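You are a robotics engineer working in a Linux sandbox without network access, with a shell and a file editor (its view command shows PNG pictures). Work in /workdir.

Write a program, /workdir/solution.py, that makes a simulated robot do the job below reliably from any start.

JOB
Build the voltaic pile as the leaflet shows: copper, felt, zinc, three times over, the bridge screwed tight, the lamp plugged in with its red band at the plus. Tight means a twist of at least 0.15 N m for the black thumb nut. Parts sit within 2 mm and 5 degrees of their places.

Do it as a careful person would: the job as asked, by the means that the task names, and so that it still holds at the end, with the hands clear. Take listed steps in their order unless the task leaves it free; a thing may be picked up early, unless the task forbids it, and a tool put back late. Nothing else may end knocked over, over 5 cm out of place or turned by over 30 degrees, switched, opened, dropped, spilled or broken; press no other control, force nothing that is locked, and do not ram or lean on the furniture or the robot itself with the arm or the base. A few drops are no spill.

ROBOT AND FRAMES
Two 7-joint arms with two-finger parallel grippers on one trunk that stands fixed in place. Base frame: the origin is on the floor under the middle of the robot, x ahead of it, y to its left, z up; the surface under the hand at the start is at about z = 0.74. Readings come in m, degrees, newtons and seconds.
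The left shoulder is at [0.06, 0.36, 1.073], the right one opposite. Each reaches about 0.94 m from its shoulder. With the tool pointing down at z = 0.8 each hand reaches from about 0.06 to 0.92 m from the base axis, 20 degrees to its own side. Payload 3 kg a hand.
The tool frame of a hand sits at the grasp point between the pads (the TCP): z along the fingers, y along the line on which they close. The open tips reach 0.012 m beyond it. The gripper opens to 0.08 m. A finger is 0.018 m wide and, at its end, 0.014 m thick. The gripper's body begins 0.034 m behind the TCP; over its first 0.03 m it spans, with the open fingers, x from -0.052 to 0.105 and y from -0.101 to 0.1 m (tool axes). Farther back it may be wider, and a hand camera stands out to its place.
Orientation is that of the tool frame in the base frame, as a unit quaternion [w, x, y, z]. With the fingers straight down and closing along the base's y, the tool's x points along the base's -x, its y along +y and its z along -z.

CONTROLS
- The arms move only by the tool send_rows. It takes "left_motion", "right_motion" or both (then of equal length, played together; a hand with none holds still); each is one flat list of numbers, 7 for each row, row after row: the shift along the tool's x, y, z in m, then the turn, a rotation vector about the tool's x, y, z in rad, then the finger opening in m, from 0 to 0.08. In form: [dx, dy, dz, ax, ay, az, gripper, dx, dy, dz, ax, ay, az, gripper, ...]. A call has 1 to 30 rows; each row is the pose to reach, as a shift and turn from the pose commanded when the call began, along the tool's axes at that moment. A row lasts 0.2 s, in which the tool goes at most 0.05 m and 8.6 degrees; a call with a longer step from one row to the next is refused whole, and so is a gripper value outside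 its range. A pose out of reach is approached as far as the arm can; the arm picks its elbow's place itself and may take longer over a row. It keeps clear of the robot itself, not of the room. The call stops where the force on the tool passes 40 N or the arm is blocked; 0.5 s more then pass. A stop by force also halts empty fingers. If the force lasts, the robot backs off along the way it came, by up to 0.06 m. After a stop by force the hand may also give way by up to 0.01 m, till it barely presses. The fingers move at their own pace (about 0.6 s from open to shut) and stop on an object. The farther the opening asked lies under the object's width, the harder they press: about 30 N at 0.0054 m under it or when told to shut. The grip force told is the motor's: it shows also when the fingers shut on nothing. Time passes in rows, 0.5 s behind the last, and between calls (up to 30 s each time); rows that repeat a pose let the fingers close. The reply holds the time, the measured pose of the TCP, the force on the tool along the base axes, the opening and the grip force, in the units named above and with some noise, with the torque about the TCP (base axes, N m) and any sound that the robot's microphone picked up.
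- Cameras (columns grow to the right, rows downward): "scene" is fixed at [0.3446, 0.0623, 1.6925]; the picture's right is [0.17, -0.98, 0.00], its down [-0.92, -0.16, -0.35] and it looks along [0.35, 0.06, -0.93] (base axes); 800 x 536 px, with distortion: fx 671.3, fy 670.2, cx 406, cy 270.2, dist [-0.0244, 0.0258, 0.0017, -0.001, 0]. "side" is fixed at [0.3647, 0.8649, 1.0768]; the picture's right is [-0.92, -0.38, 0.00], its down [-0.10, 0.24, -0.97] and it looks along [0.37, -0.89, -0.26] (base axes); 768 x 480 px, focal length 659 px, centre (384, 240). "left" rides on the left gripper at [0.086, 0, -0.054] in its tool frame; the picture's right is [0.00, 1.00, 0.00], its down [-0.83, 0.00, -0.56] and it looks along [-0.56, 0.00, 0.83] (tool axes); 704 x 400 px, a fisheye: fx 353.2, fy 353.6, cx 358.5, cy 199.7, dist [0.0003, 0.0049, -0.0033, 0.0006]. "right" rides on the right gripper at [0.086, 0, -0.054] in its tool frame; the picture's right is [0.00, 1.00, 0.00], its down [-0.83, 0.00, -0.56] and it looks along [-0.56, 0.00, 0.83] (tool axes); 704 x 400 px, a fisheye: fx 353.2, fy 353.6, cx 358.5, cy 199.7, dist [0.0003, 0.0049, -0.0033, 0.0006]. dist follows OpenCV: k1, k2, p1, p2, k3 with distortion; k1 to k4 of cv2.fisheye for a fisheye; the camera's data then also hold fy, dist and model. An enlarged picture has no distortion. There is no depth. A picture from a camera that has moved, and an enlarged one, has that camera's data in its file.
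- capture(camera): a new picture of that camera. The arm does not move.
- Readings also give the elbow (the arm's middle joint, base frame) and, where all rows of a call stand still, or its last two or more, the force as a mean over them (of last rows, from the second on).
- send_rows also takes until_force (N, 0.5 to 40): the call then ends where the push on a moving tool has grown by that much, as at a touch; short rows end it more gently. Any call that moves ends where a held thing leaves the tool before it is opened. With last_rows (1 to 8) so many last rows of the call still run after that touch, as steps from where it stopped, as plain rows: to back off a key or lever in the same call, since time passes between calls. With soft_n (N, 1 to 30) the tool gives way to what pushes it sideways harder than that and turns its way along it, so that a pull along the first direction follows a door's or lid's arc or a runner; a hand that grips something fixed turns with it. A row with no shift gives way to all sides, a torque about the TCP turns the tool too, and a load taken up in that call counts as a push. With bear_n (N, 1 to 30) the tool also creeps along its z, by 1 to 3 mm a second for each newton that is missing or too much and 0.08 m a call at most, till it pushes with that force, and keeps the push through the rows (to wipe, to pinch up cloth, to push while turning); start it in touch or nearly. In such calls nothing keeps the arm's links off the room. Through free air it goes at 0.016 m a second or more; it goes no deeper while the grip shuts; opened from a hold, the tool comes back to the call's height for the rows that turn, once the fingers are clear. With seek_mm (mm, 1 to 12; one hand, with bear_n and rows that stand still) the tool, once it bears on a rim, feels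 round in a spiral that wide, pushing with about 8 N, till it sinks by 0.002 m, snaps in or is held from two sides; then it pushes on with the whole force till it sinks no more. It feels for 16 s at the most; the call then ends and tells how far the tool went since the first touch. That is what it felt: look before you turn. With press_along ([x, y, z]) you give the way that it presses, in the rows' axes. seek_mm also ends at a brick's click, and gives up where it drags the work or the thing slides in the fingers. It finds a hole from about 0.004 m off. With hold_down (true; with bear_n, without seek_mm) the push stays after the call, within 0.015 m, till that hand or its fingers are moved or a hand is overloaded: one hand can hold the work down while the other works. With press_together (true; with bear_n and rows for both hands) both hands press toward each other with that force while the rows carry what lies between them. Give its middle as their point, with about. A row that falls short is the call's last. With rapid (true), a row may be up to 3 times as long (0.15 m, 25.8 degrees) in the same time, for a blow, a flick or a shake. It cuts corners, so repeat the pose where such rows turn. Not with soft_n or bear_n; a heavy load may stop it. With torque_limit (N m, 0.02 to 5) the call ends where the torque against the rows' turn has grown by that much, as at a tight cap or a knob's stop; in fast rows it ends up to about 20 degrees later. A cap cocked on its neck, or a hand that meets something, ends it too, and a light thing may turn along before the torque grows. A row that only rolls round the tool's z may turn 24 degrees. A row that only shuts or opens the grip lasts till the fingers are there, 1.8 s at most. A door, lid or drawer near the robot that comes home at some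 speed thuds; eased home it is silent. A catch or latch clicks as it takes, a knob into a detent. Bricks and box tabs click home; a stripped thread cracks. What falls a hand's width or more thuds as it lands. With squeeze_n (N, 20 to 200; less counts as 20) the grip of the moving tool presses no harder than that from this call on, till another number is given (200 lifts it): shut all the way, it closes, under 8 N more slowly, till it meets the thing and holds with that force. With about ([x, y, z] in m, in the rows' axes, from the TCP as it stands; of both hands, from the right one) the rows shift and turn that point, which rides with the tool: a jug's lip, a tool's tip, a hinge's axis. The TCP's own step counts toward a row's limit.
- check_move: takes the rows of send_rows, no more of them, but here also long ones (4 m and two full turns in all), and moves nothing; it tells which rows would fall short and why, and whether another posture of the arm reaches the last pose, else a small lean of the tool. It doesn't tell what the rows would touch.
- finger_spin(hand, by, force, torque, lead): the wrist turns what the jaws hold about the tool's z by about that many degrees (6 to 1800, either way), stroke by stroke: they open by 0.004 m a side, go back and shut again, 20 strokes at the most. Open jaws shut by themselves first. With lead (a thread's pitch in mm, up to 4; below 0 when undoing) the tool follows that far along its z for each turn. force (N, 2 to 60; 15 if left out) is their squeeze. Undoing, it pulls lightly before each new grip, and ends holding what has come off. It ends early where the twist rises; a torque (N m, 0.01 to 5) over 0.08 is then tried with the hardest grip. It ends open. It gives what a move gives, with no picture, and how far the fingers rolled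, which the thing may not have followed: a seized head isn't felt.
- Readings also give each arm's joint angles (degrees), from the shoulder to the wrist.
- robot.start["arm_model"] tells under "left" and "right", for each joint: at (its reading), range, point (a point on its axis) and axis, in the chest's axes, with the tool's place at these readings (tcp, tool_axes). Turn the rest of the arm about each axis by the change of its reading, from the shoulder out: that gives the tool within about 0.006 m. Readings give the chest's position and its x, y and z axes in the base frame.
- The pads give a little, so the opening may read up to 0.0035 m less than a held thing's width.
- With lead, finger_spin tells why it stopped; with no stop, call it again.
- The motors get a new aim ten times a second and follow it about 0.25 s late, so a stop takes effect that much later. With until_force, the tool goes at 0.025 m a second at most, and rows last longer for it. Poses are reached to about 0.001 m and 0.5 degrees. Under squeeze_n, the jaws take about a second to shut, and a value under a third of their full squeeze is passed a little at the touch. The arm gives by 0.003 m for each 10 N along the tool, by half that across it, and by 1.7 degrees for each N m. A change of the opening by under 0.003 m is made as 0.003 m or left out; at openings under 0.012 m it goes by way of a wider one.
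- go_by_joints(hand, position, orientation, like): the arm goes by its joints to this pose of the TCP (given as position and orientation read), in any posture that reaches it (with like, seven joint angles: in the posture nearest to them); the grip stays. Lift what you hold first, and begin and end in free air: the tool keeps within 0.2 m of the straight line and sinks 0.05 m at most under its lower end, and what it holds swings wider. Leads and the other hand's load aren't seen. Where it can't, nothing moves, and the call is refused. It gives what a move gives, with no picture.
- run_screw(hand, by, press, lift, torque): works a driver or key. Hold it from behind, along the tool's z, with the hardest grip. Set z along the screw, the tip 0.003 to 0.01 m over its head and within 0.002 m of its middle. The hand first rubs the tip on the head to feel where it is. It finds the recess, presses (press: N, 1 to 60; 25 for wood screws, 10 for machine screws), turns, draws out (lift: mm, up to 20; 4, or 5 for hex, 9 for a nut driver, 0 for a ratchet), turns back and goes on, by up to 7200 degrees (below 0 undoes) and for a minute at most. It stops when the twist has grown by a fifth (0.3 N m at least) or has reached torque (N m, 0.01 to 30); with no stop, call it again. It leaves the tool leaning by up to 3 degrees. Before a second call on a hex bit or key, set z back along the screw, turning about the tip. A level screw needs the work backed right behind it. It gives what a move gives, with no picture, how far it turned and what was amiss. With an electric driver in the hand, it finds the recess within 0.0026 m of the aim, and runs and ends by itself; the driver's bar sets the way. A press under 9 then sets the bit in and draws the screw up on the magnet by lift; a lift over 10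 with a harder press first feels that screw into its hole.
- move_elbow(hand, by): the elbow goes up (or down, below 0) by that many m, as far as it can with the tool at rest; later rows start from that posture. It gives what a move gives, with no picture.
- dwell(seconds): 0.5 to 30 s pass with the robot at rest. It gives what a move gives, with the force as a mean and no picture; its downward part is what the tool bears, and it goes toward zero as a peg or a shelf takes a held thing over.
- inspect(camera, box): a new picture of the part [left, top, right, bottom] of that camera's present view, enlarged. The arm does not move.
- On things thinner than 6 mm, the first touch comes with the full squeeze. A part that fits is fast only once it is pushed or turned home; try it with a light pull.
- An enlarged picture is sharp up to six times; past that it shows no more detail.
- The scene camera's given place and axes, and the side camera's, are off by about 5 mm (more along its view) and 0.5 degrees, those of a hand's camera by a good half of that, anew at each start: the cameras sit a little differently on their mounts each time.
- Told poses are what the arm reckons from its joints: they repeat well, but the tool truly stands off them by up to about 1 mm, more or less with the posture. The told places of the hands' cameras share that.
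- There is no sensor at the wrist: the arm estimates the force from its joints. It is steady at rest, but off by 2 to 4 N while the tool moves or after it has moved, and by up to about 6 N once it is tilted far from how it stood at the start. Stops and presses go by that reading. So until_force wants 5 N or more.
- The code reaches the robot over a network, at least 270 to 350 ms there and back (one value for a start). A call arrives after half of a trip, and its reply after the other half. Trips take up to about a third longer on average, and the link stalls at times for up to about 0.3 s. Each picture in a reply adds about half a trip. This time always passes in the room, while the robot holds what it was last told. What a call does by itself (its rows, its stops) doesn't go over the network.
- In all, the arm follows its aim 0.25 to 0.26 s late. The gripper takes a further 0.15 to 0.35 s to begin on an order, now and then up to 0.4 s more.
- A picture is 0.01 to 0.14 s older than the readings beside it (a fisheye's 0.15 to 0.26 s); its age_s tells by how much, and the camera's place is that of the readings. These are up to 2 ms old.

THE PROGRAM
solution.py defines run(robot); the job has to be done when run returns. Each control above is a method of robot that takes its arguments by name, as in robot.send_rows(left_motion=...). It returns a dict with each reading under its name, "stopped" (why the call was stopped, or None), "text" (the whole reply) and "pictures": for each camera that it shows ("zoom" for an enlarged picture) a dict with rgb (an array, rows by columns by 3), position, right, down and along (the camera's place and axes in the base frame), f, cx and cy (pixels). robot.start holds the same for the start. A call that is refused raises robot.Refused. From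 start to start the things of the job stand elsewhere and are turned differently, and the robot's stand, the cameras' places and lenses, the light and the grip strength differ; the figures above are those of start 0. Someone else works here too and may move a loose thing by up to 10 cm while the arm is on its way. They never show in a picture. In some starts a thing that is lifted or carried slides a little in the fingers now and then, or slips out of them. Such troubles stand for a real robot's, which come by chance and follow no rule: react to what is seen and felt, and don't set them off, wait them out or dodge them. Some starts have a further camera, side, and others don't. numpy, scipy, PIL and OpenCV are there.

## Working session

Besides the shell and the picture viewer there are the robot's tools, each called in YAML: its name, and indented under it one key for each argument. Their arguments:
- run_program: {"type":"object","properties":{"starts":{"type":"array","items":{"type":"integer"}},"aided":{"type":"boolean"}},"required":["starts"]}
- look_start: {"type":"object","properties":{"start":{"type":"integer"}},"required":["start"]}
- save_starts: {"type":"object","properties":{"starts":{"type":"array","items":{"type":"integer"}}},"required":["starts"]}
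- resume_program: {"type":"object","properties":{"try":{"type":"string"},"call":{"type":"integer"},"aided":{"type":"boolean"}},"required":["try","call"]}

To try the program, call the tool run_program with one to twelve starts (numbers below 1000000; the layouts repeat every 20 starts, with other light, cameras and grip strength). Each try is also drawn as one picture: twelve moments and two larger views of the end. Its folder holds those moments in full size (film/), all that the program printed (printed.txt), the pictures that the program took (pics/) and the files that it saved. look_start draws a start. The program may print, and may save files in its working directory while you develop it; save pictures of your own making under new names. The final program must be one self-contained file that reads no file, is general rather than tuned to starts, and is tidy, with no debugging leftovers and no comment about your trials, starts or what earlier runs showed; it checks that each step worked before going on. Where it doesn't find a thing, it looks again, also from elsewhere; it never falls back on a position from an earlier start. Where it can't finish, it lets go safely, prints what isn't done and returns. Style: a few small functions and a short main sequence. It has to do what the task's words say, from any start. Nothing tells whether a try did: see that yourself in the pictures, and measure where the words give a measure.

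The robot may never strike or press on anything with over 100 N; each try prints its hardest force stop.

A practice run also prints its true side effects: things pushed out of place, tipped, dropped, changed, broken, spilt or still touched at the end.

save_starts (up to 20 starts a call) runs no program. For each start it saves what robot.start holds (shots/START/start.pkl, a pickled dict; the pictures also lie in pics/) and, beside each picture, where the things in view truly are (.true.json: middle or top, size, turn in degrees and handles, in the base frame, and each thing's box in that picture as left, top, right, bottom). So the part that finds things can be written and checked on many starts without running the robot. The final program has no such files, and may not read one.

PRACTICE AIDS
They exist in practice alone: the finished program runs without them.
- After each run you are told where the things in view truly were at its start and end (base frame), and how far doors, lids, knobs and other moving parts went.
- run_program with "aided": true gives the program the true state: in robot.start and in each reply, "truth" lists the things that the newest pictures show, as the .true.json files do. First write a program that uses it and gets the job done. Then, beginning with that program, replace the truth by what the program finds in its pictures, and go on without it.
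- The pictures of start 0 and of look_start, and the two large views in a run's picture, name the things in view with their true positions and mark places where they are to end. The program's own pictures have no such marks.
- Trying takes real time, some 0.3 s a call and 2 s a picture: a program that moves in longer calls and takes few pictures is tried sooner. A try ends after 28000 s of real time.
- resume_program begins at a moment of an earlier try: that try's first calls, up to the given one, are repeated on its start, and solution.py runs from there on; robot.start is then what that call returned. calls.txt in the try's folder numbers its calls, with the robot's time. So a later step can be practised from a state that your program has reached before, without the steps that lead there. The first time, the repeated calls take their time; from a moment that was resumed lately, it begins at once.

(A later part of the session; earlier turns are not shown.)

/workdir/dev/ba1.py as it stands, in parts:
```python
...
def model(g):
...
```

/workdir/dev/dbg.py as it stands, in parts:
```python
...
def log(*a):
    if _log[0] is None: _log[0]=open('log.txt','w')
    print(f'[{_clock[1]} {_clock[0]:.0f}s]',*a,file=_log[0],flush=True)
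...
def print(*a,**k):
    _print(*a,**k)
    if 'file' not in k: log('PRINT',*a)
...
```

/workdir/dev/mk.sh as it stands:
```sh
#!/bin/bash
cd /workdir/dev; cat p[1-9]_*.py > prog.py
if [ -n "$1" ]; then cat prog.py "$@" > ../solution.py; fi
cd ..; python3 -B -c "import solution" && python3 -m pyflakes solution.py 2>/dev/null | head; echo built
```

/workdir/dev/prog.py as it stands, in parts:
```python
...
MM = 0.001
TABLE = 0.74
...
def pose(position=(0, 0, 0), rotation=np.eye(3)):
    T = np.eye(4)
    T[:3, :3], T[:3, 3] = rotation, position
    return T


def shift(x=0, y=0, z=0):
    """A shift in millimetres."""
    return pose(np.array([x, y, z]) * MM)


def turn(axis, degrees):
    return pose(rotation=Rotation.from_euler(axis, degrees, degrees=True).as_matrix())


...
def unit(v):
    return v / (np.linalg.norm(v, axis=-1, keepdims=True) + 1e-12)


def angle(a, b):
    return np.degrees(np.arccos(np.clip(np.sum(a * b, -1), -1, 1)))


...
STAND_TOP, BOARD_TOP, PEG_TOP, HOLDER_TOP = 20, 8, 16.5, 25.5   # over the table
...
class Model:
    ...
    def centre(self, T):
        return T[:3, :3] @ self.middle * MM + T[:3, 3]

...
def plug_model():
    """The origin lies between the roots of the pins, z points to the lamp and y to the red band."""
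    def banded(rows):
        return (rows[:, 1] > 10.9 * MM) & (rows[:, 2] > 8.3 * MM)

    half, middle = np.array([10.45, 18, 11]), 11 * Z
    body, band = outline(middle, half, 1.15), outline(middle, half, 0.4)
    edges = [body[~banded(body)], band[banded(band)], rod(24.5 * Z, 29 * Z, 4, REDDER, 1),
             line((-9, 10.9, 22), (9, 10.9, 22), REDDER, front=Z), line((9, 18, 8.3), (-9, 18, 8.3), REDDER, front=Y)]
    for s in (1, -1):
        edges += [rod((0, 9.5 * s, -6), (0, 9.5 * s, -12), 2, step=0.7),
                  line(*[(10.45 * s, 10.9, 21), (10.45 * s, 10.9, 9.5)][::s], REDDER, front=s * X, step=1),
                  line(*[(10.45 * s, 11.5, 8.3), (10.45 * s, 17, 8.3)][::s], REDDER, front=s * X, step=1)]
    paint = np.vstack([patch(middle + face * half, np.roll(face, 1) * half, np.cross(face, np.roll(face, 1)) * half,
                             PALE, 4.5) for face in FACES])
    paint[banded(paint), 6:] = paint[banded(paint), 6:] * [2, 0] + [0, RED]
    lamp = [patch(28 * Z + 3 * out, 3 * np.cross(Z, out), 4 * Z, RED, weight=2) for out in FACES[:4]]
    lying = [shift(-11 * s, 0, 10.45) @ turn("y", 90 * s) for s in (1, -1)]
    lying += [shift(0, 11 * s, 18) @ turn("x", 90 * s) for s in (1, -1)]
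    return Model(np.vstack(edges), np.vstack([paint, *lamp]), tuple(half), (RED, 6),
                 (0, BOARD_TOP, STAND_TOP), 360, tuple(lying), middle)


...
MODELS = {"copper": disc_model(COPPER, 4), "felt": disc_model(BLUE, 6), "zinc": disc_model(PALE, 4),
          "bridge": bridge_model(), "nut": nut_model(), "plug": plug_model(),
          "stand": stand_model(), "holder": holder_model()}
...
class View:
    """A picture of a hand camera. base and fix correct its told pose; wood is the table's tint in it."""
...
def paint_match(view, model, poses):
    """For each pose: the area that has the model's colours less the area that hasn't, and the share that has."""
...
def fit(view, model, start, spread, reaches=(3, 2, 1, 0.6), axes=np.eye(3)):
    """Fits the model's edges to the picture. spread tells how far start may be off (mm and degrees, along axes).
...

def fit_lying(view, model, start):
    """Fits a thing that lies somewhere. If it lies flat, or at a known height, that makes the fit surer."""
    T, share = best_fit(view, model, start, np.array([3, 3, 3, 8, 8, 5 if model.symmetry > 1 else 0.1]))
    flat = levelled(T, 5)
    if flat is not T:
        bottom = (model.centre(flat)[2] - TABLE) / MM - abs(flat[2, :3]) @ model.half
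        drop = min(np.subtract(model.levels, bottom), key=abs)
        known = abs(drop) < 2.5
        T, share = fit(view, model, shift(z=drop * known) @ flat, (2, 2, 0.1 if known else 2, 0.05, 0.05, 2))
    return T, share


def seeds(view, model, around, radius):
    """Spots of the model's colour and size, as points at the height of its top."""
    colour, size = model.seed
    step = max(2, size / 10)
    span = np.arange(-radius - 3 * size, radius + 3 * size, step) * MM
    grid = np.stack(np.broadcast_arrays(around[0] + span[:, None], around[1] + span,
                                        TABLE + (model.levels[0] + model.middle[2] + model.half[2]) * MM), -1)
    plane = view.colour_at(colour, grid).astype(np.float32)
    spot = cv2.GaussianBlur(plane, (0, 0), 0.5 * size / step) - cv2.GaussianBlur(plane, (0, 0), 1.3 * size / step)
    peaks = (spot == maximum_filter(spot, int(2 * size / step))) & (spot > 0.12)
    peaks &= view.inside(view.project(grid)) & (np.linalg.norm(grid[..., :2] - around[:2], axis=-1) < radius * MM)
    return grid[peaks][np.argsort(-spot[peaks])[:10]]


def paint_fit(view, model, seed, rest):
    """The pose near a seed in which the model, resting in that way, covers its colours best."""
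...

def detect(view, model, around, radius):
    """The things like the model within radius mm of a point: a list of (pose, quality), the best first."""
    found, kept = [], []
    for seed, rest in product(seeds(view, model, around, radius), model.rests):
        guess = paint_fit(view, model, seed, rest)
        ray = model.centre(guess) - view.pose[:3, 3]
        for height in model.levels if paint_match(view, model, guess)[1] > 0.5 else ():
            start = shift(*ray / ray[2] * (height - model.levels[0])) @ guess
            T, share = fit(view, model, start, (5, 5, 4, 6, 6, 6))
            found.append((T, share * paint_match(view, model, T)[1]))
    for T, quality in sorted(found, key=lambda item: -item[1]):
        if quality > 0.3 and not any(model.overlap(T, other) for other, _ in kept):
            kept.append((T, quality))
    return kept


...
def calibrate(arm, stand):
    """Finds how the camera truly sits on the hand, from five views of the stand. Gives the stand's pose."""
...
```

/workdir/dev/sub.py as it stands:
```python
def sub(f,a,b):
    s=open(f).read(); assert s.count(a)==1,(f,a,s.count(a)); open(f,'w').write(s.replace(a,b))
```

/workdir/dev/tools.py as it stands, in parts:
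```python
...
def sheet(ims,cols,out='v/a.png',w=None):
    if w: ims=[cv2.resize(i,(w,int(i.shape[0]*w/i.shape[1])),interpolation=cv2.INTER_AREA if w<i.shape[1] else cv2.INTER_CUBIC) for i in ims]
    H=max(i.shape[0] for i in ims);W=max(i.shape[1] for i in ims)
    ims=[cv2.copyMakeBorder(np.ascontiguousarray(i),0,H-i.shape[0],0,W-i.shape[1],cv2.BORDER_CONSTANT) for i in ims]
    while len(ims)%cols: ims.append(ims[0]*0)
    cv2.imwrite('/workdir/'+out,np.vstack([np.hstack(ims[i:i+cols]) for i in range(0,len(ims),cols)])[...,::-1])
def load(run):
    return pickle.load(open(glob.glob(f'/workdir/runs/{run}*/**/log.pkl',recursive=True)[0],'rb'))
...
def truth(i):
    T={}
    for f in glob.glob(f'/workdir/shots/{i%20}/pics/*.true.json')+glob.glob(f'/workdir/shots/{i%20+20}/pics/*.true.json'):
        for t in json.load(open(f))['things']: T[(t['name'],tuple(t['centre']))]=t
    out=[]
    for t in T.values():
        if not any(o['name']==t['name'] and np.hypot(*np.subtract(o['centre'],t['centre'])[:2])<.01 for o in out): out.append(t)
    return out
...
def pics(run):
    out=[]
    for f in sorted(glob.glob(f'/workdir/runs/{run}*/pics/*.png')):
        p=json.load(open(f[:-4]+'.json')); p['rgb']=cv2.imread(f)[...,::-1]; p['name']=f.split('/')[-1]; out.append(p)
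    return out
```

resume_program:
  try: "029_start1"
  call: 322

```text
start 1: the program ran to its end; ended at 1102 s after 27 calls; force stops 0; side effects: none; picture: runs/030_start1/film.png
truly, at the start (base frame, m): pile stand middle [0.568, 0.141, 0.78], turned -29.0 degrees; copper disc middle [0.695, 0.385, 0.759], turned -91.0 degrees; felt disc middle [0.551, 0.388, 0.76], turned -91.0 degrees; zinc disc middle [0.562, -0.077, 0.759], turned -89.0 degrees; copper disc middle [0.55, 0.312, 0.759], turned -91.0 degrees; felt disc middle [0.706, -0.074, 0.76], turned -89.0 degrees; zinc disc middle [0.622, 0.31, 0.759], turned -91.0 degrees; copper disc middle [0.634, -0.075, 0.759], turned -89.0 degrees; felt disc middle [0.694, 0.309, 0.76], turned -91.0 degrees; zinc disc middle [0.623, 0.386, 0.759], turned -91.0 degrees; brass bridge middle [0.686, -0.142, 0.759], turned 1.0 degrees; black thumb nut middle [0.69, -0.185, 0.755], turned 144.0 degrees; black thumb nut middle [0.611, -0.195, 0.755], turned 13.0 degrees; lamp plug middle [0.467, -0.128, 0.75], turned -96.0 degrees; fittings board middle [0.635, -0.128, 0.753], turned -89.0 degrees; disc board middle [0.623, 0.348, 0.75], turned -91.0 degrees
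truly, at the end (base frame, m): pile stand middle [0.568, 0.141, 0.78], turned -29.0 degrees; copper disc middle [0.514, 0.171, 0.767], turned -130.0 degrees; felt disc middle [0.514, 0.171, 0.772], turned -126.0 degrees; zinc disc middle [0.514, 0.171, 0.804], turned -71.0 degrees; copper disc middle [0.514, 0.172, 0.781], turned -122.0 degrees; felt disc middle [0.514, 0.171, 0.8], turned -50.0 degrees; zinc disc middle [0.514, 0.171, 0.777], turned -121.0 degrees; copper disc middle [0.514, 0.171, 0.795], turned -74.0 degrees; felt disc middle [0.514, 0.171, 0.786], turned -111.0 degrees; zinc disc middle [0.514, 0.172, 0.791], turned -116.0 degrees; brass bridge middle [0.546, 0.152, 0.809], turned 150.0 degrees; black thumb nut middle [0.578, 0.135, 0.818], turned -68.0 degrees; black thumb nut middle [0.514, 0.171, 0.818], turned 98.0 degrees; lamp plug middle [0.467, -0.128, 0.75], turned -96.0 degrees; disc board middle [0.623, 0.348, 0.75], turned -91.0 degrees; fittings board middle [0.635, -0.128, 0.753], turned -89.0 degrees
2 133.7 824.6] y168.2 t179.6 o24.7 [0.5, 0.4, -0.5] [0.11, -0.04, 0.02]  
open [579.2 133.8 824.6] y168.3 t179.7 o37.9 [0.1, -0.3, 0.2] [0.13, -0.11, 0.02]  
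at [579.2 134.4 824.9] y-177.1 t179.8 o37.9 [0.5, -1.0, -1.2] [0.34, 0.17, -0.05]  
grip [579.3 134.  825. ] y-177.1 t179.9 o24.7 [-1.0, -4.2, -0.3] [0.5, 0.06, 0.03]  
turn [579.1 134.  825. ] y-177.4 t180.0 o24.7 [0.5, 0.3, -1.2] [-0.01, 0.05, -0.13] stopped in row 2 (right hand): the torque grew by the amount 
dwell [579.1 134.  825. ] y-177.3 t180.0 o24.7 [0.7, -0.3, -1.0] [0.2, 0.12, -0.04]  
open [579.1 134.  824.9] y-177.3 t180.0 o37.7 [0.5, 0.7, -1.0] [0.21, 0.07, -0.08]  
at [579.1 134.  824.9] y-176.7 t180.0 o37.7 [-0.7, 1.1, -1.0] [0.14, -0.08, -0.09]  
grip [579.7 134.2 825. ] y-176.7 t179.9 o24.7 [-0.4, -1.9, -1.8] [0.45, -0.05, -0.03]  
turn [579.7 134.1 825. ] y-178.9 t179.8 o24.7 [-3.0, -1.9, 1.0] [0.08, -0.22, -0.04] stopped in row 3 (right hand): the torque grew by the amount 
dwell [579.7 134.1 825. ] y-178.6 t179.9 o24.7 [-3.2, -1.0, 0.9] [0.1, -0.21, 0.11]  
open [579.7 134.2 825. ] y-178.6 t179.8 o37.7 [-2.3, 0.5, -0.1] [0.17, -0.25, 0.04]  
at [578.8 134.4 825.2] y-176.7 t179.8 o37.7 [0.5, 1.3, -0.8] [0.2, -0.01, -0.14]  
grip [578.8 134.  825.2] y-176.7 t179.8 o24.7 [-0.3, -1.8, -0.8] [0.42, -0.07, -0.13]  
turn [579.3 134.  825.5] y177.0 t179.8 o24.2 [0.8, 1.2, -0.7] [0.01, -0.1, -0.07] stopped in row 4 (right hand): the torque grew by the amount 
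dwell [579.3 134.  825.5] y177.1 t179.8 o24.2 [0.8, -0.2, -0.3] [-0.23, 0.0, -0.04]  
open [579.3 134.  825.5] y177.1 t179.8 o38.4 [0.7, -1.0, -1.3] [0.03, -0.05, -0.07]  
spin 40 [579.3 134.2 825.7] y-178.4 t179.9 o38.4 [0.2, 2.1, -2.3] [0.11, -0.02, 0.06] the twist at the wrist rose to the torque asked for 2.0
spin 40 [579.6 134.2 825.1] y-178.4 t179.8 o38.6 [0.4, 0.3, -1.4] [0.1, 0.07, -0.14] the twist at the wrist rose to the torque asked for 1.0
spin 15 [578.7 133.5 824.6] y61.8 t179.9 o39.1 [-0.6, 1.2, -1.6] [0.12, -0.08, -0.13]  120.0
048, 0.3361, 1.3803]
right_position: [0.5787, 0.1335, 0.8246]
right_orientation: [0.0, -0.514, 0.858, -0.001]
right_ft_force: [-0.6, 1.2, -1.6]
right_mean force: [-0.9, 1.29, -1.63]
right_ft_torque: [0.12, -0.08, -0.13]
right_opening: 0.0391
right_grasp_force: 0.0
right_joint angles: [33.5, 48.0, 12.6, 84.7, -12.6, 48.8, -11.5]
right_elbow: [0.2911, -0.1861, 1.2251]
chest position: [-0.0, 0.0, 1.073]
chest axes: [[1.0, 0.0, 0.0], [0.0, 1.0, 0.0], [0.0, 0.0, 1.0]]
fingers rolled: 120.0
strokes: 3
```

```bash
cd /workdir/dev; python3 summ.py 029_start4 140 | head -50;  python3 summ.py 029_start7 140 | head -40; python3 summ.py 029_start9 140 | head -40
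```

```text
## 029_start4 [408 1127s] cpu 28.617883464 minE -490
   1 copper [106 171s] fit is_seated copper [572.2 208.6 762.4] y-3.3 t2.4 q0.59 p0.90 d [ 1.5 -2.2 -2.1 2.2 0.9 0. ]
   3 zinc [129 216s] fit pick_up zinc [624.9 456.2 756.4] y-2.4 t0.0 q0.86 p0.98 d [ 1.3 -1.8 4.5 0. 0. 0. ]
   4 copper [162 281s] L thread<slip_on [570.5 211.2 821.6] F [-0.7, -1.1, -0.6] o 42.5 41.2 {'until_force': 10} stopped in row 7 (left hand): FORCE; th
   4 copper [163 301s] L press<thread [569.6 210.1 789.7] F [1.1, 1.6, 4.4] o 42.5 42.2 {'bear_n': 6, 'seek_mm': 2} E313
   8 felt [238 450s] fit check_load felt [569. 211.2 851.4] y85.6 t0.4 q0.95 p0.96 d [-1.4 0.3 -5.1 -0.3 0.1 -1. ]
   9 zinc [249 472s] fit pick_up zinc [625.4 380.5 756.4] y-2.8 t0.0 q0.86 p0.97 d [-2.4 0.8 4.9 0. 0. 0. ]
   10 bridg [265 502s] PRINT Step 10: no hand can take the bridge where it lies.
   10 bridg [273 516s] fit pick_up bridge [680. -93.8 756.4] y-0.4 t0.0 q0.80 p1.00 d [-0.4 -0.9 2.3 -7.2 2.3 -0. ]
   12 nut [316 770s] fit pick_up nut [ 669.5 -137.1 762.1] y10.8 t51.9 q0.21 p0.67 d [ 8.3 -3.6 1.3 -11.9 -60.2 7.5]
   12 nut [316 770s] PRINT Step 12: the nut is no longer where it was.
   12 nut [323 783s] fit pick_up nut [ 662.7 -138. 748. ] y-16.1 t0.0 q0.95 p0.77 d [ 1. -2.7 -2. -8.2 -4.5 -0. ]
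   13 plug [351 1008s] fit pick_up plug [ 507.5 -100.9 767.6] y-57.5 t94.7 q0.51 p0.88 d [-0.5 3.9 -9.7 0.8 -2.5 0.1]
   13 plug [353 1011s] fit pick_up plug [ 508.1 -103. 806.5] y-50.9 t90.0 q0.30 p0.53 d [ 0.5 -2.1 38.9 -5.2 8.5 -1.7]
   13 plug [353 1011s] PRINT Step 13: the plug is no longer where it was.
   13 plug [353 1011s] PRINT Step 13: no hand can take the plug where it lies.
   13 plug [369 1045s] STOP plug table [ 409.8 -180. 761.8] y-0.1 t179.9
   13 plug [385 1084s] STOP plug holder [ 567. -110.4 785.6] y89.4 t130.0
   13 plug [387 1092s] R travel<hover [ 561.7 -111.5 883.6] F [4.5, -0.5, 2.9] o 35.5 42.3 stopped in row 24 (right hand): the arm was blocked (forearm
   13 plug [388 1093s] R travel<hover [ 561. -108.8 884.1] F [5.0, 0.0, 2.9] o 35.5 41.9 stopped in row 2 (right hand): the arm was blocked (forearm on
   13 plug [388 1093s] PRINT Step 13: the right hand didn't get where it was sent.
   13 plug [388 1093s] STOP plug holder [ 567. -110.4 785.6] y89.4 t130.0
   13 plug [389 1096s] R travel<hover [ 562.8 -109.4 879.2] F [3.9, 0.0, 2.2] o 35.5 42.1 stopped in row 2 (right hand): the arm was blocked (forearm o
   13 plug [390 1097s] R travel<hover [ 564.7 -107.4 854. ] F [4.7, -0.7, 2.5] o 35.5 41.9 stopped in row 4 (right hand): the arm was blocked (forearm 
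   13 plug [390 1097s] PRINT Step 13: the right hand didn't get where it was sent.
   13 plug [390 1097s] STOP plug holder [ 567. -110.4 785.6] y89.4 t130.0
   13 plug [391 1098s] R travel<hover [ 566.7 -108. 851.2] F [4.2, -1.2, 3.2] o 35.5 41.8 stopped in row 2 (right hand): the arm was blocked; E-490
   13 plug [392 1099s] R travel<hover [ 567.4 -107.5 850.3] F [3.7, -1.1, 2.5] o 35.5 42.9 stopped in row 2 (right hand): the arm was blocked (forearm 
   13 plug [392 1099s] PRINT Step 13: the right hand didn't get where it was sent.
   13 plug [392 1099s] STOP plug holder [ 567. -110.4 785.6] y89.4 t130.0
   13 plug [393 1101s] R travel<hover [ 566.9 -107.2 847.8] F [4.7, -0.9, 3.5] o 35.5 42.3 stopped in row 2 (right hand): the arm was blocked (forearm 
   13 plug [394 1102s] R travel<hover [ 567.5 -107.9 845.6] F [4.1, -1.4, 3.4] o 35.5 42.2 stopped in row 2 (right hand): the arm was blocked (forearm 
   13 plug [394 1102s] PRINT Step 13: the right hand didn't get where it was sent.
   13 plug [394 1102s] STOP plug holder [ 567. -110.4 785.6] y89.4 t130.0
   13 plug [395 1104s] R travel<hover [ 566.5 -107.9 843.5] F [4.1, -1.0, 4.5] o 35.5 42.0 stopped in row 2 (right hand): the arm was blocked (forearm 
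   13 plug [398 1106s] fit check_holder holder [561.6 -97.1 765.3] y89.7 t0.0 q0.90 p0.00 d [-5.4 6.3 -0.2 0. 0. 0.2]
   13 plug [398 1106s] STOP plug holder [ 563.4 -104.4 784.7] y89.6 t130.0
   13 plug [405 1119s] PRINT Giving up: the plug wouldn't go on.
   13 plug [408 1127s] PRINT Not done: plug.
   spins 1040 910 129T 2T | 1080 890 41T 32T |
## 029_start7 [369 1130s] cpu 21.415589553 minE -508
    [64 114s] R travel<draw_nearer [755.3 -23.2 868.8] F [-0.6, 0.5, 0.4] o 31.4 0.0 E-238
    [66 119s] R draw_nearer<run [755.3 -23.3 792.8] F [-0.6, 0.8, 1.7] o 31.4 0.0 {'until_force': 8} E-233
    [67 120s] R grip<draw_nearer [754.9 -22.8 792.8] F [-2.1, 1.7, 0.0] o 13.9 40.3 E-233
    [68 124s] R draw_nearer<run [722.9 -40.5 792.9] F [4.5, 3.3, 0.0] o 13.9 40.2 {'until_force': 25} E-244
    [69 126s] R grip<draw_nearer [722.8 -40.5 792.9] F [0.7, 0.5, 0.1] o 31.9 0.0 E-244
    [70 128s] R draw_nearer<run [721.9 -40.8 867. ] F [1.0, 0.8, 0.3] o 31.9 0.0 E-252
   7 copper [203 415s] fit is_seated copper [671.7 -92.5 790.5] y45.4 t0.3 q0.53 p0.90 d [ 0.3 1.5 -2. -0.3 0.2 0. ]
   9 zinc [234 475s] fit check_stand stand [715. -50. 760.] y45.3 t0.0 q0.53 p0.67 d [-0.2 -0.1 0. 0. 0. 0. ]
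   9 zinc [240 488s] fit is_seated zinc [671.9 -92.1 800.2] y45.4 t2.2 q0.75 p1.00 d [ 0.4 2.1 -2.2 -2.2 0.6 0. ]
   10 bridg [243 494s] fit pick_up bridge [ 792.3 -300.2 756.4] y-3.7 t0.0 q0.88 p0.93 d [-2.3 -1.5 8.4 -5.3 5.4 0.4]
   11 nut [264 535s] fit pick_up nut [ 727.4 -348.4 764.7] y-2.4 t29.2 q0.23 p0.64 d [ 0.1 0.1 4.7 25. -15. -0.5]
   11 nut [264 535s] PRINT Step 11: the nut is no longer where it was.
   12 nut [291 769s] fit pick_up nut [ 728. -350.5 758.4] y-2.1 t16.6 q0.32 p0.67 d [ 0.7 -4.1 -3.5 -0.6 -9.5 1.2]
   12 nut [291 769s] PRINT Step 12: the nut is no longer where it was.
   12 nut [299 785s] fit pick_up nut [ 730. -344.3 750.9] y-4.1 t0.0 q0.21 p0.68 d [ 4.8 3.1 -9.5 -9.6 -8.6 -0.3]
   12 nut [299 785s] PRINT Step 12: the nut is no longer where it was.
   12 nut [307 799s] fit pick_up nut [ 729. -349.7 748. ] y-12.2 t0.0 q0.89 p0.82 d [ 2. -3.5 -15.8 -14.9 2.3 0.6]
   13 plug [335 1050s] STOP plug holder [ 675.1 -302.4 785.3] y86.2 t130.1
   13 plug [367 1124s] fit is_seated plug [769.4 5. 759.4] y44.8 t0.4 q0.42 p0.48 d [ 0.1 -0.1 -0.7 0.1 0.4 0.1]
   spins 1060 900 93T 125T | 1060 900 82T 93T |
## 029_start9 [414 1416s] cpu 22.244573079000002 minE -389
   9 zinc [231 476s] L press<thread [788.3 115.6 814. ] F [1.9, 0.6, -0.3] o 42.8 38.9 {'bear_n': 6, 'seek_mm': 2} stopped in row 3 (left hand): it sa
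   10 bridg [242 502s] STOP bridge table [469.9 25.1 752.9] y89.9 t179.7
   10 bridg [249 518s] PRINT Step 10: no hand can take the bridge where it lies.
   11 nut [280 589s] STOP nut table [470.5 28.3 755.2] y105.4 t170.1
   12 nut [309 814s] PRINT Step 12: no hand can take the nut where it lies.
   12 nut [316 829s] fit pick_up nut [ 708.1 -110.6 748. ] y-5.4 t0.0 q0.90 p0.80 d [-2.1 -1.8 -0.7 -6.9 8.8 -0. ]
   12 nut [324 846s] STOP nut table [470. 30. 755.] y90.0 t179.8
   13 plug [362 1297s] fit pick_up plug [590.6 -62.5 749.3] y12.0 t83.5 q0.91 p1.00 d [-1.9 1.1 -1.1 -1.6 6.3 0.5]
   13 plug [364 1299s] fit pick_up plug [591.3 -63. 748.7] y13.3 t86.5 q0.76 p0.99 d [ 0.7 -0.6 -0.6 -5.7 -4.3 1.5]
   13 plug [371 1316s] fit pick_up plug [592. -63.4 750.3] y11.6 t90.0 q0.86 p0.88 d [ 0.7 -0.3 1.6 7.4 -2. -1.5]
   13 plug [382 1344s] STOP plug holder [666.5 -87.2 786.4] y-90.5 t140.2
   spins 1050 910 87T 20T | 1070 890 184T 363 2 2 178T 223T |
```

```bash
cd /workdir/dev; cat > show.py <<'E'
import sys,glob,cv2
from tools import sheet
ims=[]
for a in sys.argv[3:]:
    run,pats=a.split(':')
    for pat in pats.split(','):
        for x in sorted(glob.glob(f'/workdir/runs/{run}/o{pat}*.jpg') or glob.glob(f'/workdir/runs/{run}/{pat}')):
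            i=cv2.imread(x)[...,::-1].copy(); cv2.putText(i,run[4:]+' '+x.split('/')[-1][:-4],(5,22),0,.7,(255,255,0),2); ims.append(i)
sheet(ims,int(sys.argv[1]),w=int(sys.argv[2]))
E
grep -h "scan nut\|scan plug" ../runs/029_start7/log.txt | cut -c1-110 | head -24; echo; grep -h "scan plug" ../runs/029_start4/log.txt | cut -c1-110;  python3 show.py 4 390 029_start7:264,291,299,307 029_start4:316,351,353,398 029_start2:324,334 029_start12:346,108
```

```text
[38 65s]   fit scan nut [ 778.7 -363.2  748. ] y-13.7 t0.0 q0.73 p0.87 d [-1.5  0.7  2.4  1.2  3.5  0.1]
[39 65s]   fit scan nut [ 727.3 -348.5  760. ] y-5.0 t0.0 q0.54 p0.88 d [-1.2  1.2  0.7  4.5  4.8 -1. ]
[41 65s]   fit scan plug [ 596.5 -345.   750.4] y-179.8 t90.0 q0.65 p0.43 d [ 0.5  0.2  1.4 -1.   0.4 -0. ]
[44 74s]   fit scan plug [ 596.2 -344.6  750.4] y179.8 t90.0 q0.81 p0.97 d [-0.5 -0.1  2.  -1.   0.9 -0.3]
[45 74s]   fit scan plug [ 590.9 -329.5  786.2] y-87.3 t88.2 q0.38 p0.82 d [-3.   0.3  7.9  0.1 -3.5 -1.9]
[268 540s]   fit scan nut [ 727.3 -346.4  761.9] y-5.5 t12.9 q0.65 p0.82 d [ 0.2  3.1  2.2 13.4 -1.4  0.3]
[295 776s]   fit scan plug [ 615.3 -332.3  787.4] y108.2 t84.9 q0.62 p0.59 d [ 1.7  0.2  6.5 -0.3  9.7 -6.2]
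[296 776s]   fit scan nut [ 725.3 -347.5  760.4] y-4.6 t12.9 q0.62 p0.83 d [-2.   2.4 -0.8 10.2  9.6 -0.2]
[303 792s]   fit scan plug [ 611.9 -332.1  777.6] y113.2 t83.4 q0.62 p0.63 d [ 1.8  0.4  5.7 -0.5 11.2 -6.9]
[304 792s]   fit scan nut [ 727.  -346.2  763.9] y-13.0 t15.1 q0.65 p0.81 d [ 0.3  3.9  3.2 16.2 -2.1 -0.5]

[53 86s]   fit scan plug [497.8 -78.1 744.9] y61.8 t101.6 q0.71 p0.98 d [-0.6  2.2 -6.1  3.6  0.6 -0.3]
[54 86s]   fit scan plug [ 508.1 -104.8  777.3] y-52.7 t92.9 q0.61 p0.93 d [ 1.6 -1.7  6.6 -0.5 -3.9 -0.4]
[60 94s]   fit scan plug [796.9  91.4 745.5] y-22.2 t74.5 q0.32 p0.86 d [  1.9   3.5 -10.   17.6 -11.8   2.1]
[66 100s]   fit scan plug [504.6 -78.1 784.8] y-141.1 t89.5 q0.51 p0.57 d [-2.8 -5.2  6.  -1.7 -8.3 -4.5]
[67 100s]   fit scan plug [506.  -95.5 775.8] y150.5 t90.0 q0.46 p0.58 d [ 0.3  2.8  9.9 -1.3 -2.7  1.1]
[359 1021s]   fit scan plug [498.6 -81.9 750.5] y61.0 t90.0 q0.92 p1.00 d [-0.3 -0.6 -0.2 -4.   2.7 -0.1]
[360 1021s]   fit scan plug [501.8 -96.7 770.3] y-118.6 t119.8 q0.50 p0.88 d [ -1.4   0.3 -11.1 -16.7 -30.   -
```

View /workdir/v/a.png

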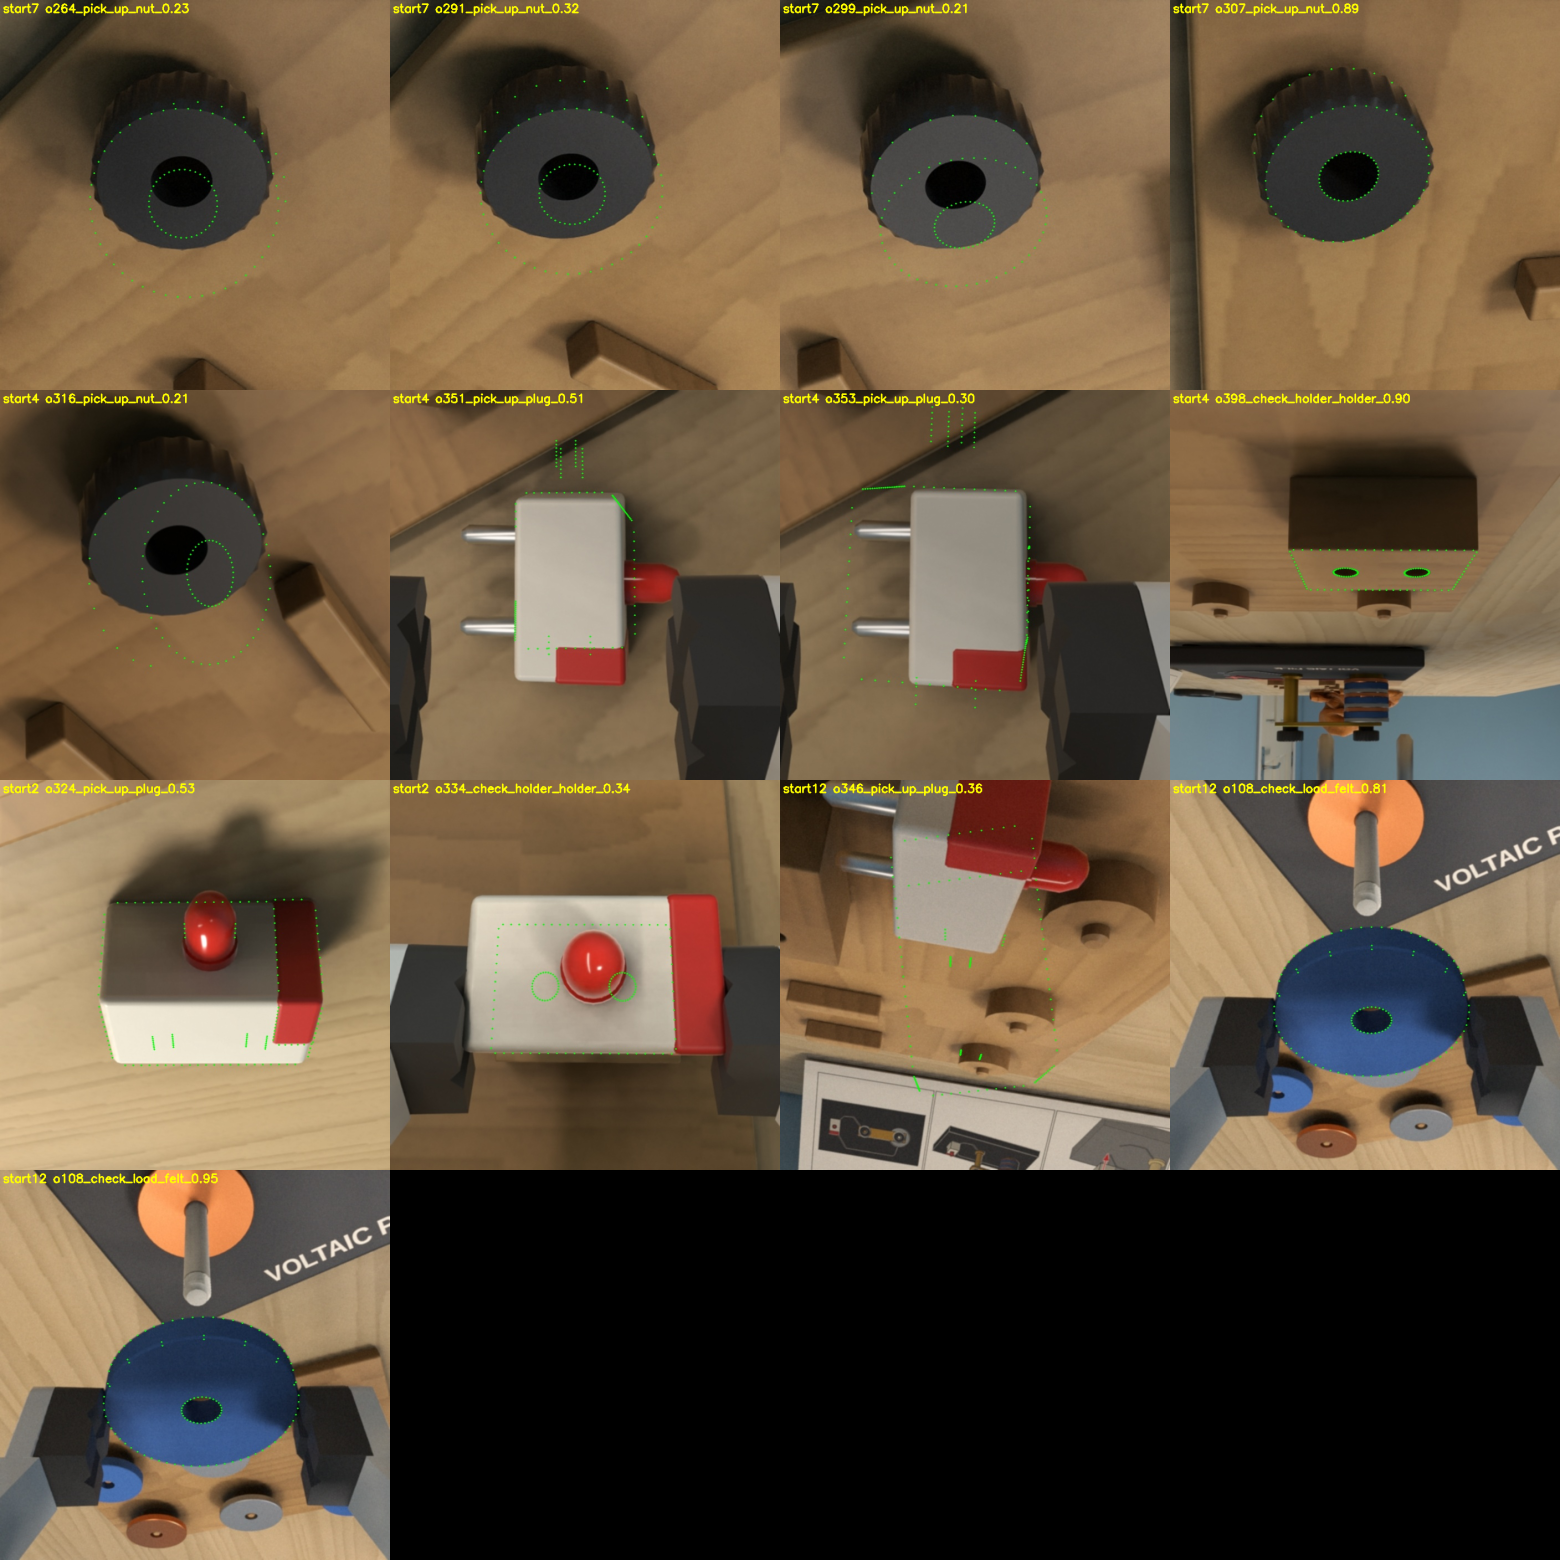

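```bash
cd /workdir/runs; grep -h -A1 "grip<close_on" 029_start12/log.txt | grep -E "o (3[4-9]|4[0-5])\.|PRINT" | sed -E 's/\[[ 0-9.-]+\] F \[[^]]*\]//' | cut -c1-110 | sed -n 3,30p; for r in 029_start1 029_start2 029_start4 029_start7 029_start9; do echo $r; grep -h "grip<close_on" $r/log.txt | grep -oE "o (3[4-9]|4[0-5])\.[0-9] [0-9.]+" | tr '\n' ';'; echo; done
```

```text
[90 171s] L grip<close_on  o 36.0 31.0     E319
[91 173s] L grip<close_on  o 37.1 21.9     E319
[92 174s] PRINT Step 2: the fingers didn't close well on the felt.
[103 199s] R grip<close_on  o 35.9 37.6     E-277
[104 202s] R grip<close_on  o 41.2 5.0     E-277
[105 205s] R close_on<pick_up  o 41.7 2.9     E-278
[127 250s] L grip<close_on  o 42.6 38.6     E291
[128 253s] L close_on<pick_up  o 42.6 37.6     E292
[145 288s] L grip<close_on  o 42.6 37.7     E320
[146 291s] L close_on<pick_up  o 42.6 37.6     E320
[164 332s] L grip<close_on  o 36.1 31.2     E311
[165 334s] L grip<close_on  o 42.0 2.9     E311
[166 335s] L close_on<pick_up  o 37.1 21.9  stopped in row 1 (left hand): the held thing left the tool; the co
[176 356s] L grip<close_on  o 36.3 33.0     E295
[177 358s] L grip<close_on  o 40.8 0.6     E295
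[178 360s] PRINT Step 5: the fingers didn't close well on the felt.
[188 380s] L grip<close_on  o 35.6 37.9     E325
[189 381s] L grip<close_on  o 41.5 3.8     E325
[190 384s] L close_on<pick_up  o 41.5 3.2     E327
[209 422s] L grip<close_on  o 42.6 38.3     E314
[210 424s] L close_on<pick_up  o 42.6 38.2     E315
[226 456s] L grip<close_on  o 42.4 38.5     E285
[227 459s] L close_on<pick_up  o 42.4 38.0     E288
[243 491s] L grip<close_on  o 36.0 37.4     E292
[244 493s] L grip<close_on  o 37.3 22.5     E292
[245 495s] PRINT Step 8: the fingers didn't close well on the felt.
[255 513s] L grip<close_on  o 35.7 37.3     E282
[256 515s] L grip<close_on  o 41.7 3.6     E282
029_start1
o 43.2 27.1;o 36.7 26.4;o 42.0 3.2;o 43.2 26.7;o 43.2 27.0;o 36.5 26.4;o 41.8 2.9;o 43.0 26.8;o 42.7 26.9;o 37.2 24.1;o 41.0 1.4;o 42.7 26.7;
029_start2
o 43.0 33.7;o 36.4 31.8;o 41.1 1.2;o 42.8 33.7;o 42.7 33.9;o 36.0 32.5;o 42.0 3.6;o 42.7 33.6;o 42.8 33.8;o 36.0 33.5;o 41.8 2.7;o 42.7 33.7;o 35.4 34.3;
029_start4
o 42.5 42.2;o 36.0 37.6;o 41.8 4.0;o 42.3 41.9;o 42.5 41.6;o 36.0 41.5;o 41.8 3.8;o 42.5 41.8;o 42.3 42.0;o 35.5 41.2;o 41.5 4.4;o 42.8 41.8;o 35.0 42.2;o 35.5 42.1;
029_start7
o 42.7 40.3;o 35.5 40.2;o 41.5 3.8;o 42.2 39.6;o 42.7 39.7;o 35.5 40.0;o 41.5 3.6;o 42.5 39.8;o 42.7 40.2;o 35.5 39.6;o 41.5 3.0;o 42.7 40.4;o 35.5 40.1;o 35.3 40.5;
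029_start9
o 42.7 38.8;o 35.9 39.1;o 41.8 3.8;o 42.7 39.2;o 42.2 39.0;o 35.9 38.0;o 41.8 3.5;o 42.7 38.7;o 42.8 38.7;o 35.5 37.2;o 41.7 3.7;o 42.7 39.1;o 35.4 39.3;o 35.2 38.9;
```

```bash
cd /workdir/dev; python3 - <<'E'
from sub import sub
import re
# ---- vision
s=open('p3_vision.py').read()
a=s.index('def fit_lying'); b=s.index('def seeds')
s=s[:a]+s[b:]
a=s.index('def detect')
s=s[:a]+'''def settle(view, model, guess):
    """Fits a thing that is seen about as guessed. Most likely it lies flat at a known height, but it may lean."""
    ray, fits = model.centre(guess) - view.pose[:3, 3], []
    for height in model.levels:
        start = shift(*ray / ray[2] * (height - model.levels[0])) @ guess
        for spread, doubt in (((3, 3, 0.1, 0.05, 0.05, 5), 0), ((5, 5, 4, 8, 8, 6), 0.15)):
            T, share = fit(view, model, start, spread, (3, 2, 1.4, 1, 0.6))
            lowest = (model.centre(T)[2] - TABLE) / MM - abs(T[2, :3]) @ model.half
            floats = not -6 < lowest < HOLDER_TOP + 1
            fits.append((T, share * paint_match(view, model, T)[1] - doubt - floats))
    return max(fits, key=lambda found: found[1])


def detect(view, model, around, radius):
    """The things like the model within radius mm of a point: a list of (pose, quality), the best first."""
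    guesses = [paint_fit(view, model, seed, rest) for seed, rest in product(seeds(view, model, around, radius), model.rests)]
    found = [settle(view, model, guess) for guess in guesses if paint_match(view, model, guess)[1] > 0.45]
    kept = []
    for T, quality in sorted(found, key=lambda item: -item[1]):
        ray = model.centre(T) - view.pose[:3, 3]
        offsets = [np.cross(model.centre(other) - model.centre(T), unit(ray)) for other, _ in kept]
        if quality > 0.25 and all(np.linalg.norm(offset) > 1.8 * min(model.half[:2]) * MM for offset in offsets):
            kept.append((T, quality))
    return kept


'''
open('p3_vision.py','w').write(s)
sub('p2_models.py','''    lying += [shift(0, 11 * s, 18) @ turn("x", 90 * s) for s in (1, -1)]
''','''    lying += [shift(0, 11 * s, 18) @ turn("x", 90 * s) for s in (1, -1)] + [shift(z=HOLDER_TOP)]
''')
E
cat > ev5.py <<'E'
# offline detection on the pictures of whole runs (survey and pick views)
import sys,time,collections,os,re
from tools import *
import prog as P
from prog import np
KN={'copper':'copper disc','felt':'felt disc','zinc':'zinc disc','bridge':'brass bridge','nut':'black thumb nut','plug':'lamp plug'}
def cal(d):
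    f=d+'/cal2.pkl'
    if os.path.exists(f): return pickle.load(open(f,'rb'))
    L=open(d+'/log.txt').read(); out={}
    fs=re.findall(r'\[(\d+) \d+s\]\s+fit find_stand stand \[(.*?)\] y(\S+)',L)
    ps={int(p['name'].split('_')[0]):p for p in pics(d.split('/')[-1])}
    print(sorted(ps)[:30])
E
ls ../runs/029_start7/pics | head -30 | tr '\n' ' '; cat ../runs/029_start7/pics/$(ls ../runs/029_start7/pics | sed -n 15p)
```

```text
000_left.json 000_left.png 000_right.json 000_right.png 000_scene.json 000_scene.png 000_side.json 000_side.png 004_left.json 004_left.png 006_left.json 006_left.png 007_zoom.json 007_zoom.png 010_zoom.json 010_zoom.png 012_zoom.json 012_zoom.png 015_zoom.json 015_zoom.png 017_zoom.json 017_zoom.png 020_zoom.json 020_zoom.png 024_right.json 024_right.png 027_right.json 027_right.png 028_zoom.json 028_zoom.png {"position": [0.6764, 0.0505, 0.9804], "right": [0.7612, 0.6486, 0.0039], "down": [0.536, -0.6324, 0.5592], "along": [0.3651, -0.4236, -0.829], "f": 632.6, "cx": 355.7, "cy": 447.0, "age_s": 0.243}
```

```bash
cd /workdir/dev; ./mk.sh; cat > ev5.py <<'E'
# offline detection on the pictures of whole runs (survey and pick views)
import sys,time,collections,os,re
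from tools import *
import prog as P
from prog import np
np.set_printoptions(suppress=True,precision=2,linewidth=200)
KN={'copper':'copper disc','felt':'felt disc','zinc':'zinc disc','bridge':'brass bridge','nut':'black thumb nut','plug':'lamp plug'}
class Fake:
    def __init__(s,ps,wood,sign): s.ps=iter(ps); s.fix=np.eye(4); s.base=np.eye(4); s.sign=sign; s.wood=wood; s.reply=None
    def watch(s,*a): pass
    def note(s,*a): pass
    def look(s,*a): return P.View(next(s.ps),s.base,s.fix,s.wood)
def load(d):
    L=open(d+'/log.txt').read()
    ps={int(p['name'].split('_')[0]):p for p in pics(d.split('/')[-1]+'/'[:0]) if not p['name'].startswith('000')} if 0 else {}
    for f in sorted(glob.glob(d+'/pics/*.png')):
        n=int(f.split('/')[-1].split('_')[0])
        if n: ps[n]=f
    def get(n):
        p=json.load(open(ps[n][:-4]+'.json')); p['rgb']=cv2.imread(ps[n])[...,::-1]; return p
    f=d+'/cal2.pkl'
    if os.path.exists(f): c=pickle.load(open(f,'rb'))
    else:
        c={}
        for (n,xyz,yaw),side in zip(re.findall(r'\[(\d+) \d+s\]\s+fit find_stand stand \[(.*?)\] y(\S+)',L),('left','right')):
            wood=P.View(get(min(k for k in ps if side in ps[k].split('/')[-1]))).wood
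            a=Fake([get(k) for k in sorted(ps) if k>int(n)][:5] if 0 else [get(k) for k in [k for k in sorted(ps) if k>int(n)][:5]],wood,1)
            P.calibrate(a,P.pose(np.array(xyz.split(),float)/1e3)@P.turn('z',float(yaw))); c[side]=(a.base,a.fix,wood)
        pickle.dump(c,open(f,'wb'))
    mv=[(int(n),'left' if s=='L' else 'right') for n,s in re.findall(r'\[(\d+) \d+s\] ([LR]) ',L)]
    def view(n): return P.View(get(n),*c[[s for k,s in mv if k<n][-1]])
    return L,ps,view
if __name__=='__main__':
  kinds=sys.argv[2:] or KN; good=collections.defaultdict(list);bad=collections.defaultdict(list);tm=collections.Counter()
  for d in sorted(sum([glob.glob(f'../runs/{r}*') for r in sys.argv[1].split(',')],[])):
    i=int(d.split('start')[1]); TT=truth(i); L,ps,view=load(d); done=set()
    for n,who,k,xyz in re.findall(r'\[(\d+) \d+s\]\s+fit (scan|pick_up) (\w+) \[(.*?)\]',L):
        n=int(n); c0=np.array(xyz.split(),float)/1e3
        if k not in kinds or n>400: continue
        tr=[t for t in TT if t['name']==KN[k]]; t=min(tr,key=lambda t:np.hypot(*(t['centre']-c0)[:2])); near=np.hypot(*(t['centre']-c0)[:2])<.04
        if who=='pick_up' and not near: continue
        v=view(n); t0=time.time(); D=P.detect(v,P.MODELS[k],c0,40); tm[k]+=time.time()-t0
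        if not D:
            if near: print('MISS',i,n,who,k)
            continue
        T,q=D[0]; e=(P.MODELS[k].centre(T)-t['centre'])*1e3
        if near and np.linalg.norm(e[:2])<5 and abs(e[2])<2.5: good[k,who].append(q)
        elif near: print('OFF',i,n,who,k,'q%.2f'%q,e,'tilt%.0f'%P.angle(abs(T[2,:3]).max()*P.X+np.sqrt(1-min(1,abs(T[2,:3]).max()**2))*P.Y,P.X))
        else: bad[k,who].append(round(q,2))
  for k in sorted(good): print(k,len(good[k]),np.percentile(good[k],[0,5,20,50,100]),'t',round(tm[k[0]],1),'bad',np.array(sorted(bad[k])[::-1][:5]))
E
OMP_NUM_THREADS=1 timeout 560 python3 ev5.py 029_start2,029_start4,029_start7,029_start9,029_start12,027_start3
```

```text
built
MISS 3 35 scan bridgeTraceback (most recent call last):
  File "/workdir/dev/ev5.py", line 42, in <module>
    v=view(n); t0=time.time(); D=P.detect(v,P.MODELS[k],c0,40); tm[k]+=time.time()-t0
  File "/workdir/dev/ev5.py", line 31, in view
    def view(n): return P.View(get(n),*c[[s for k,s in mv if k<n][-1]])
                               ~~~^^^
  File "/workdir/dev/ev5.py", line 20, in get
    p=json.load(open(ps[n][:-4]+'.json')); p['rgb']=cv2.imread(ps[n])[...,::-1]; return p
                     ~~^^^
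KeyError: 36
```

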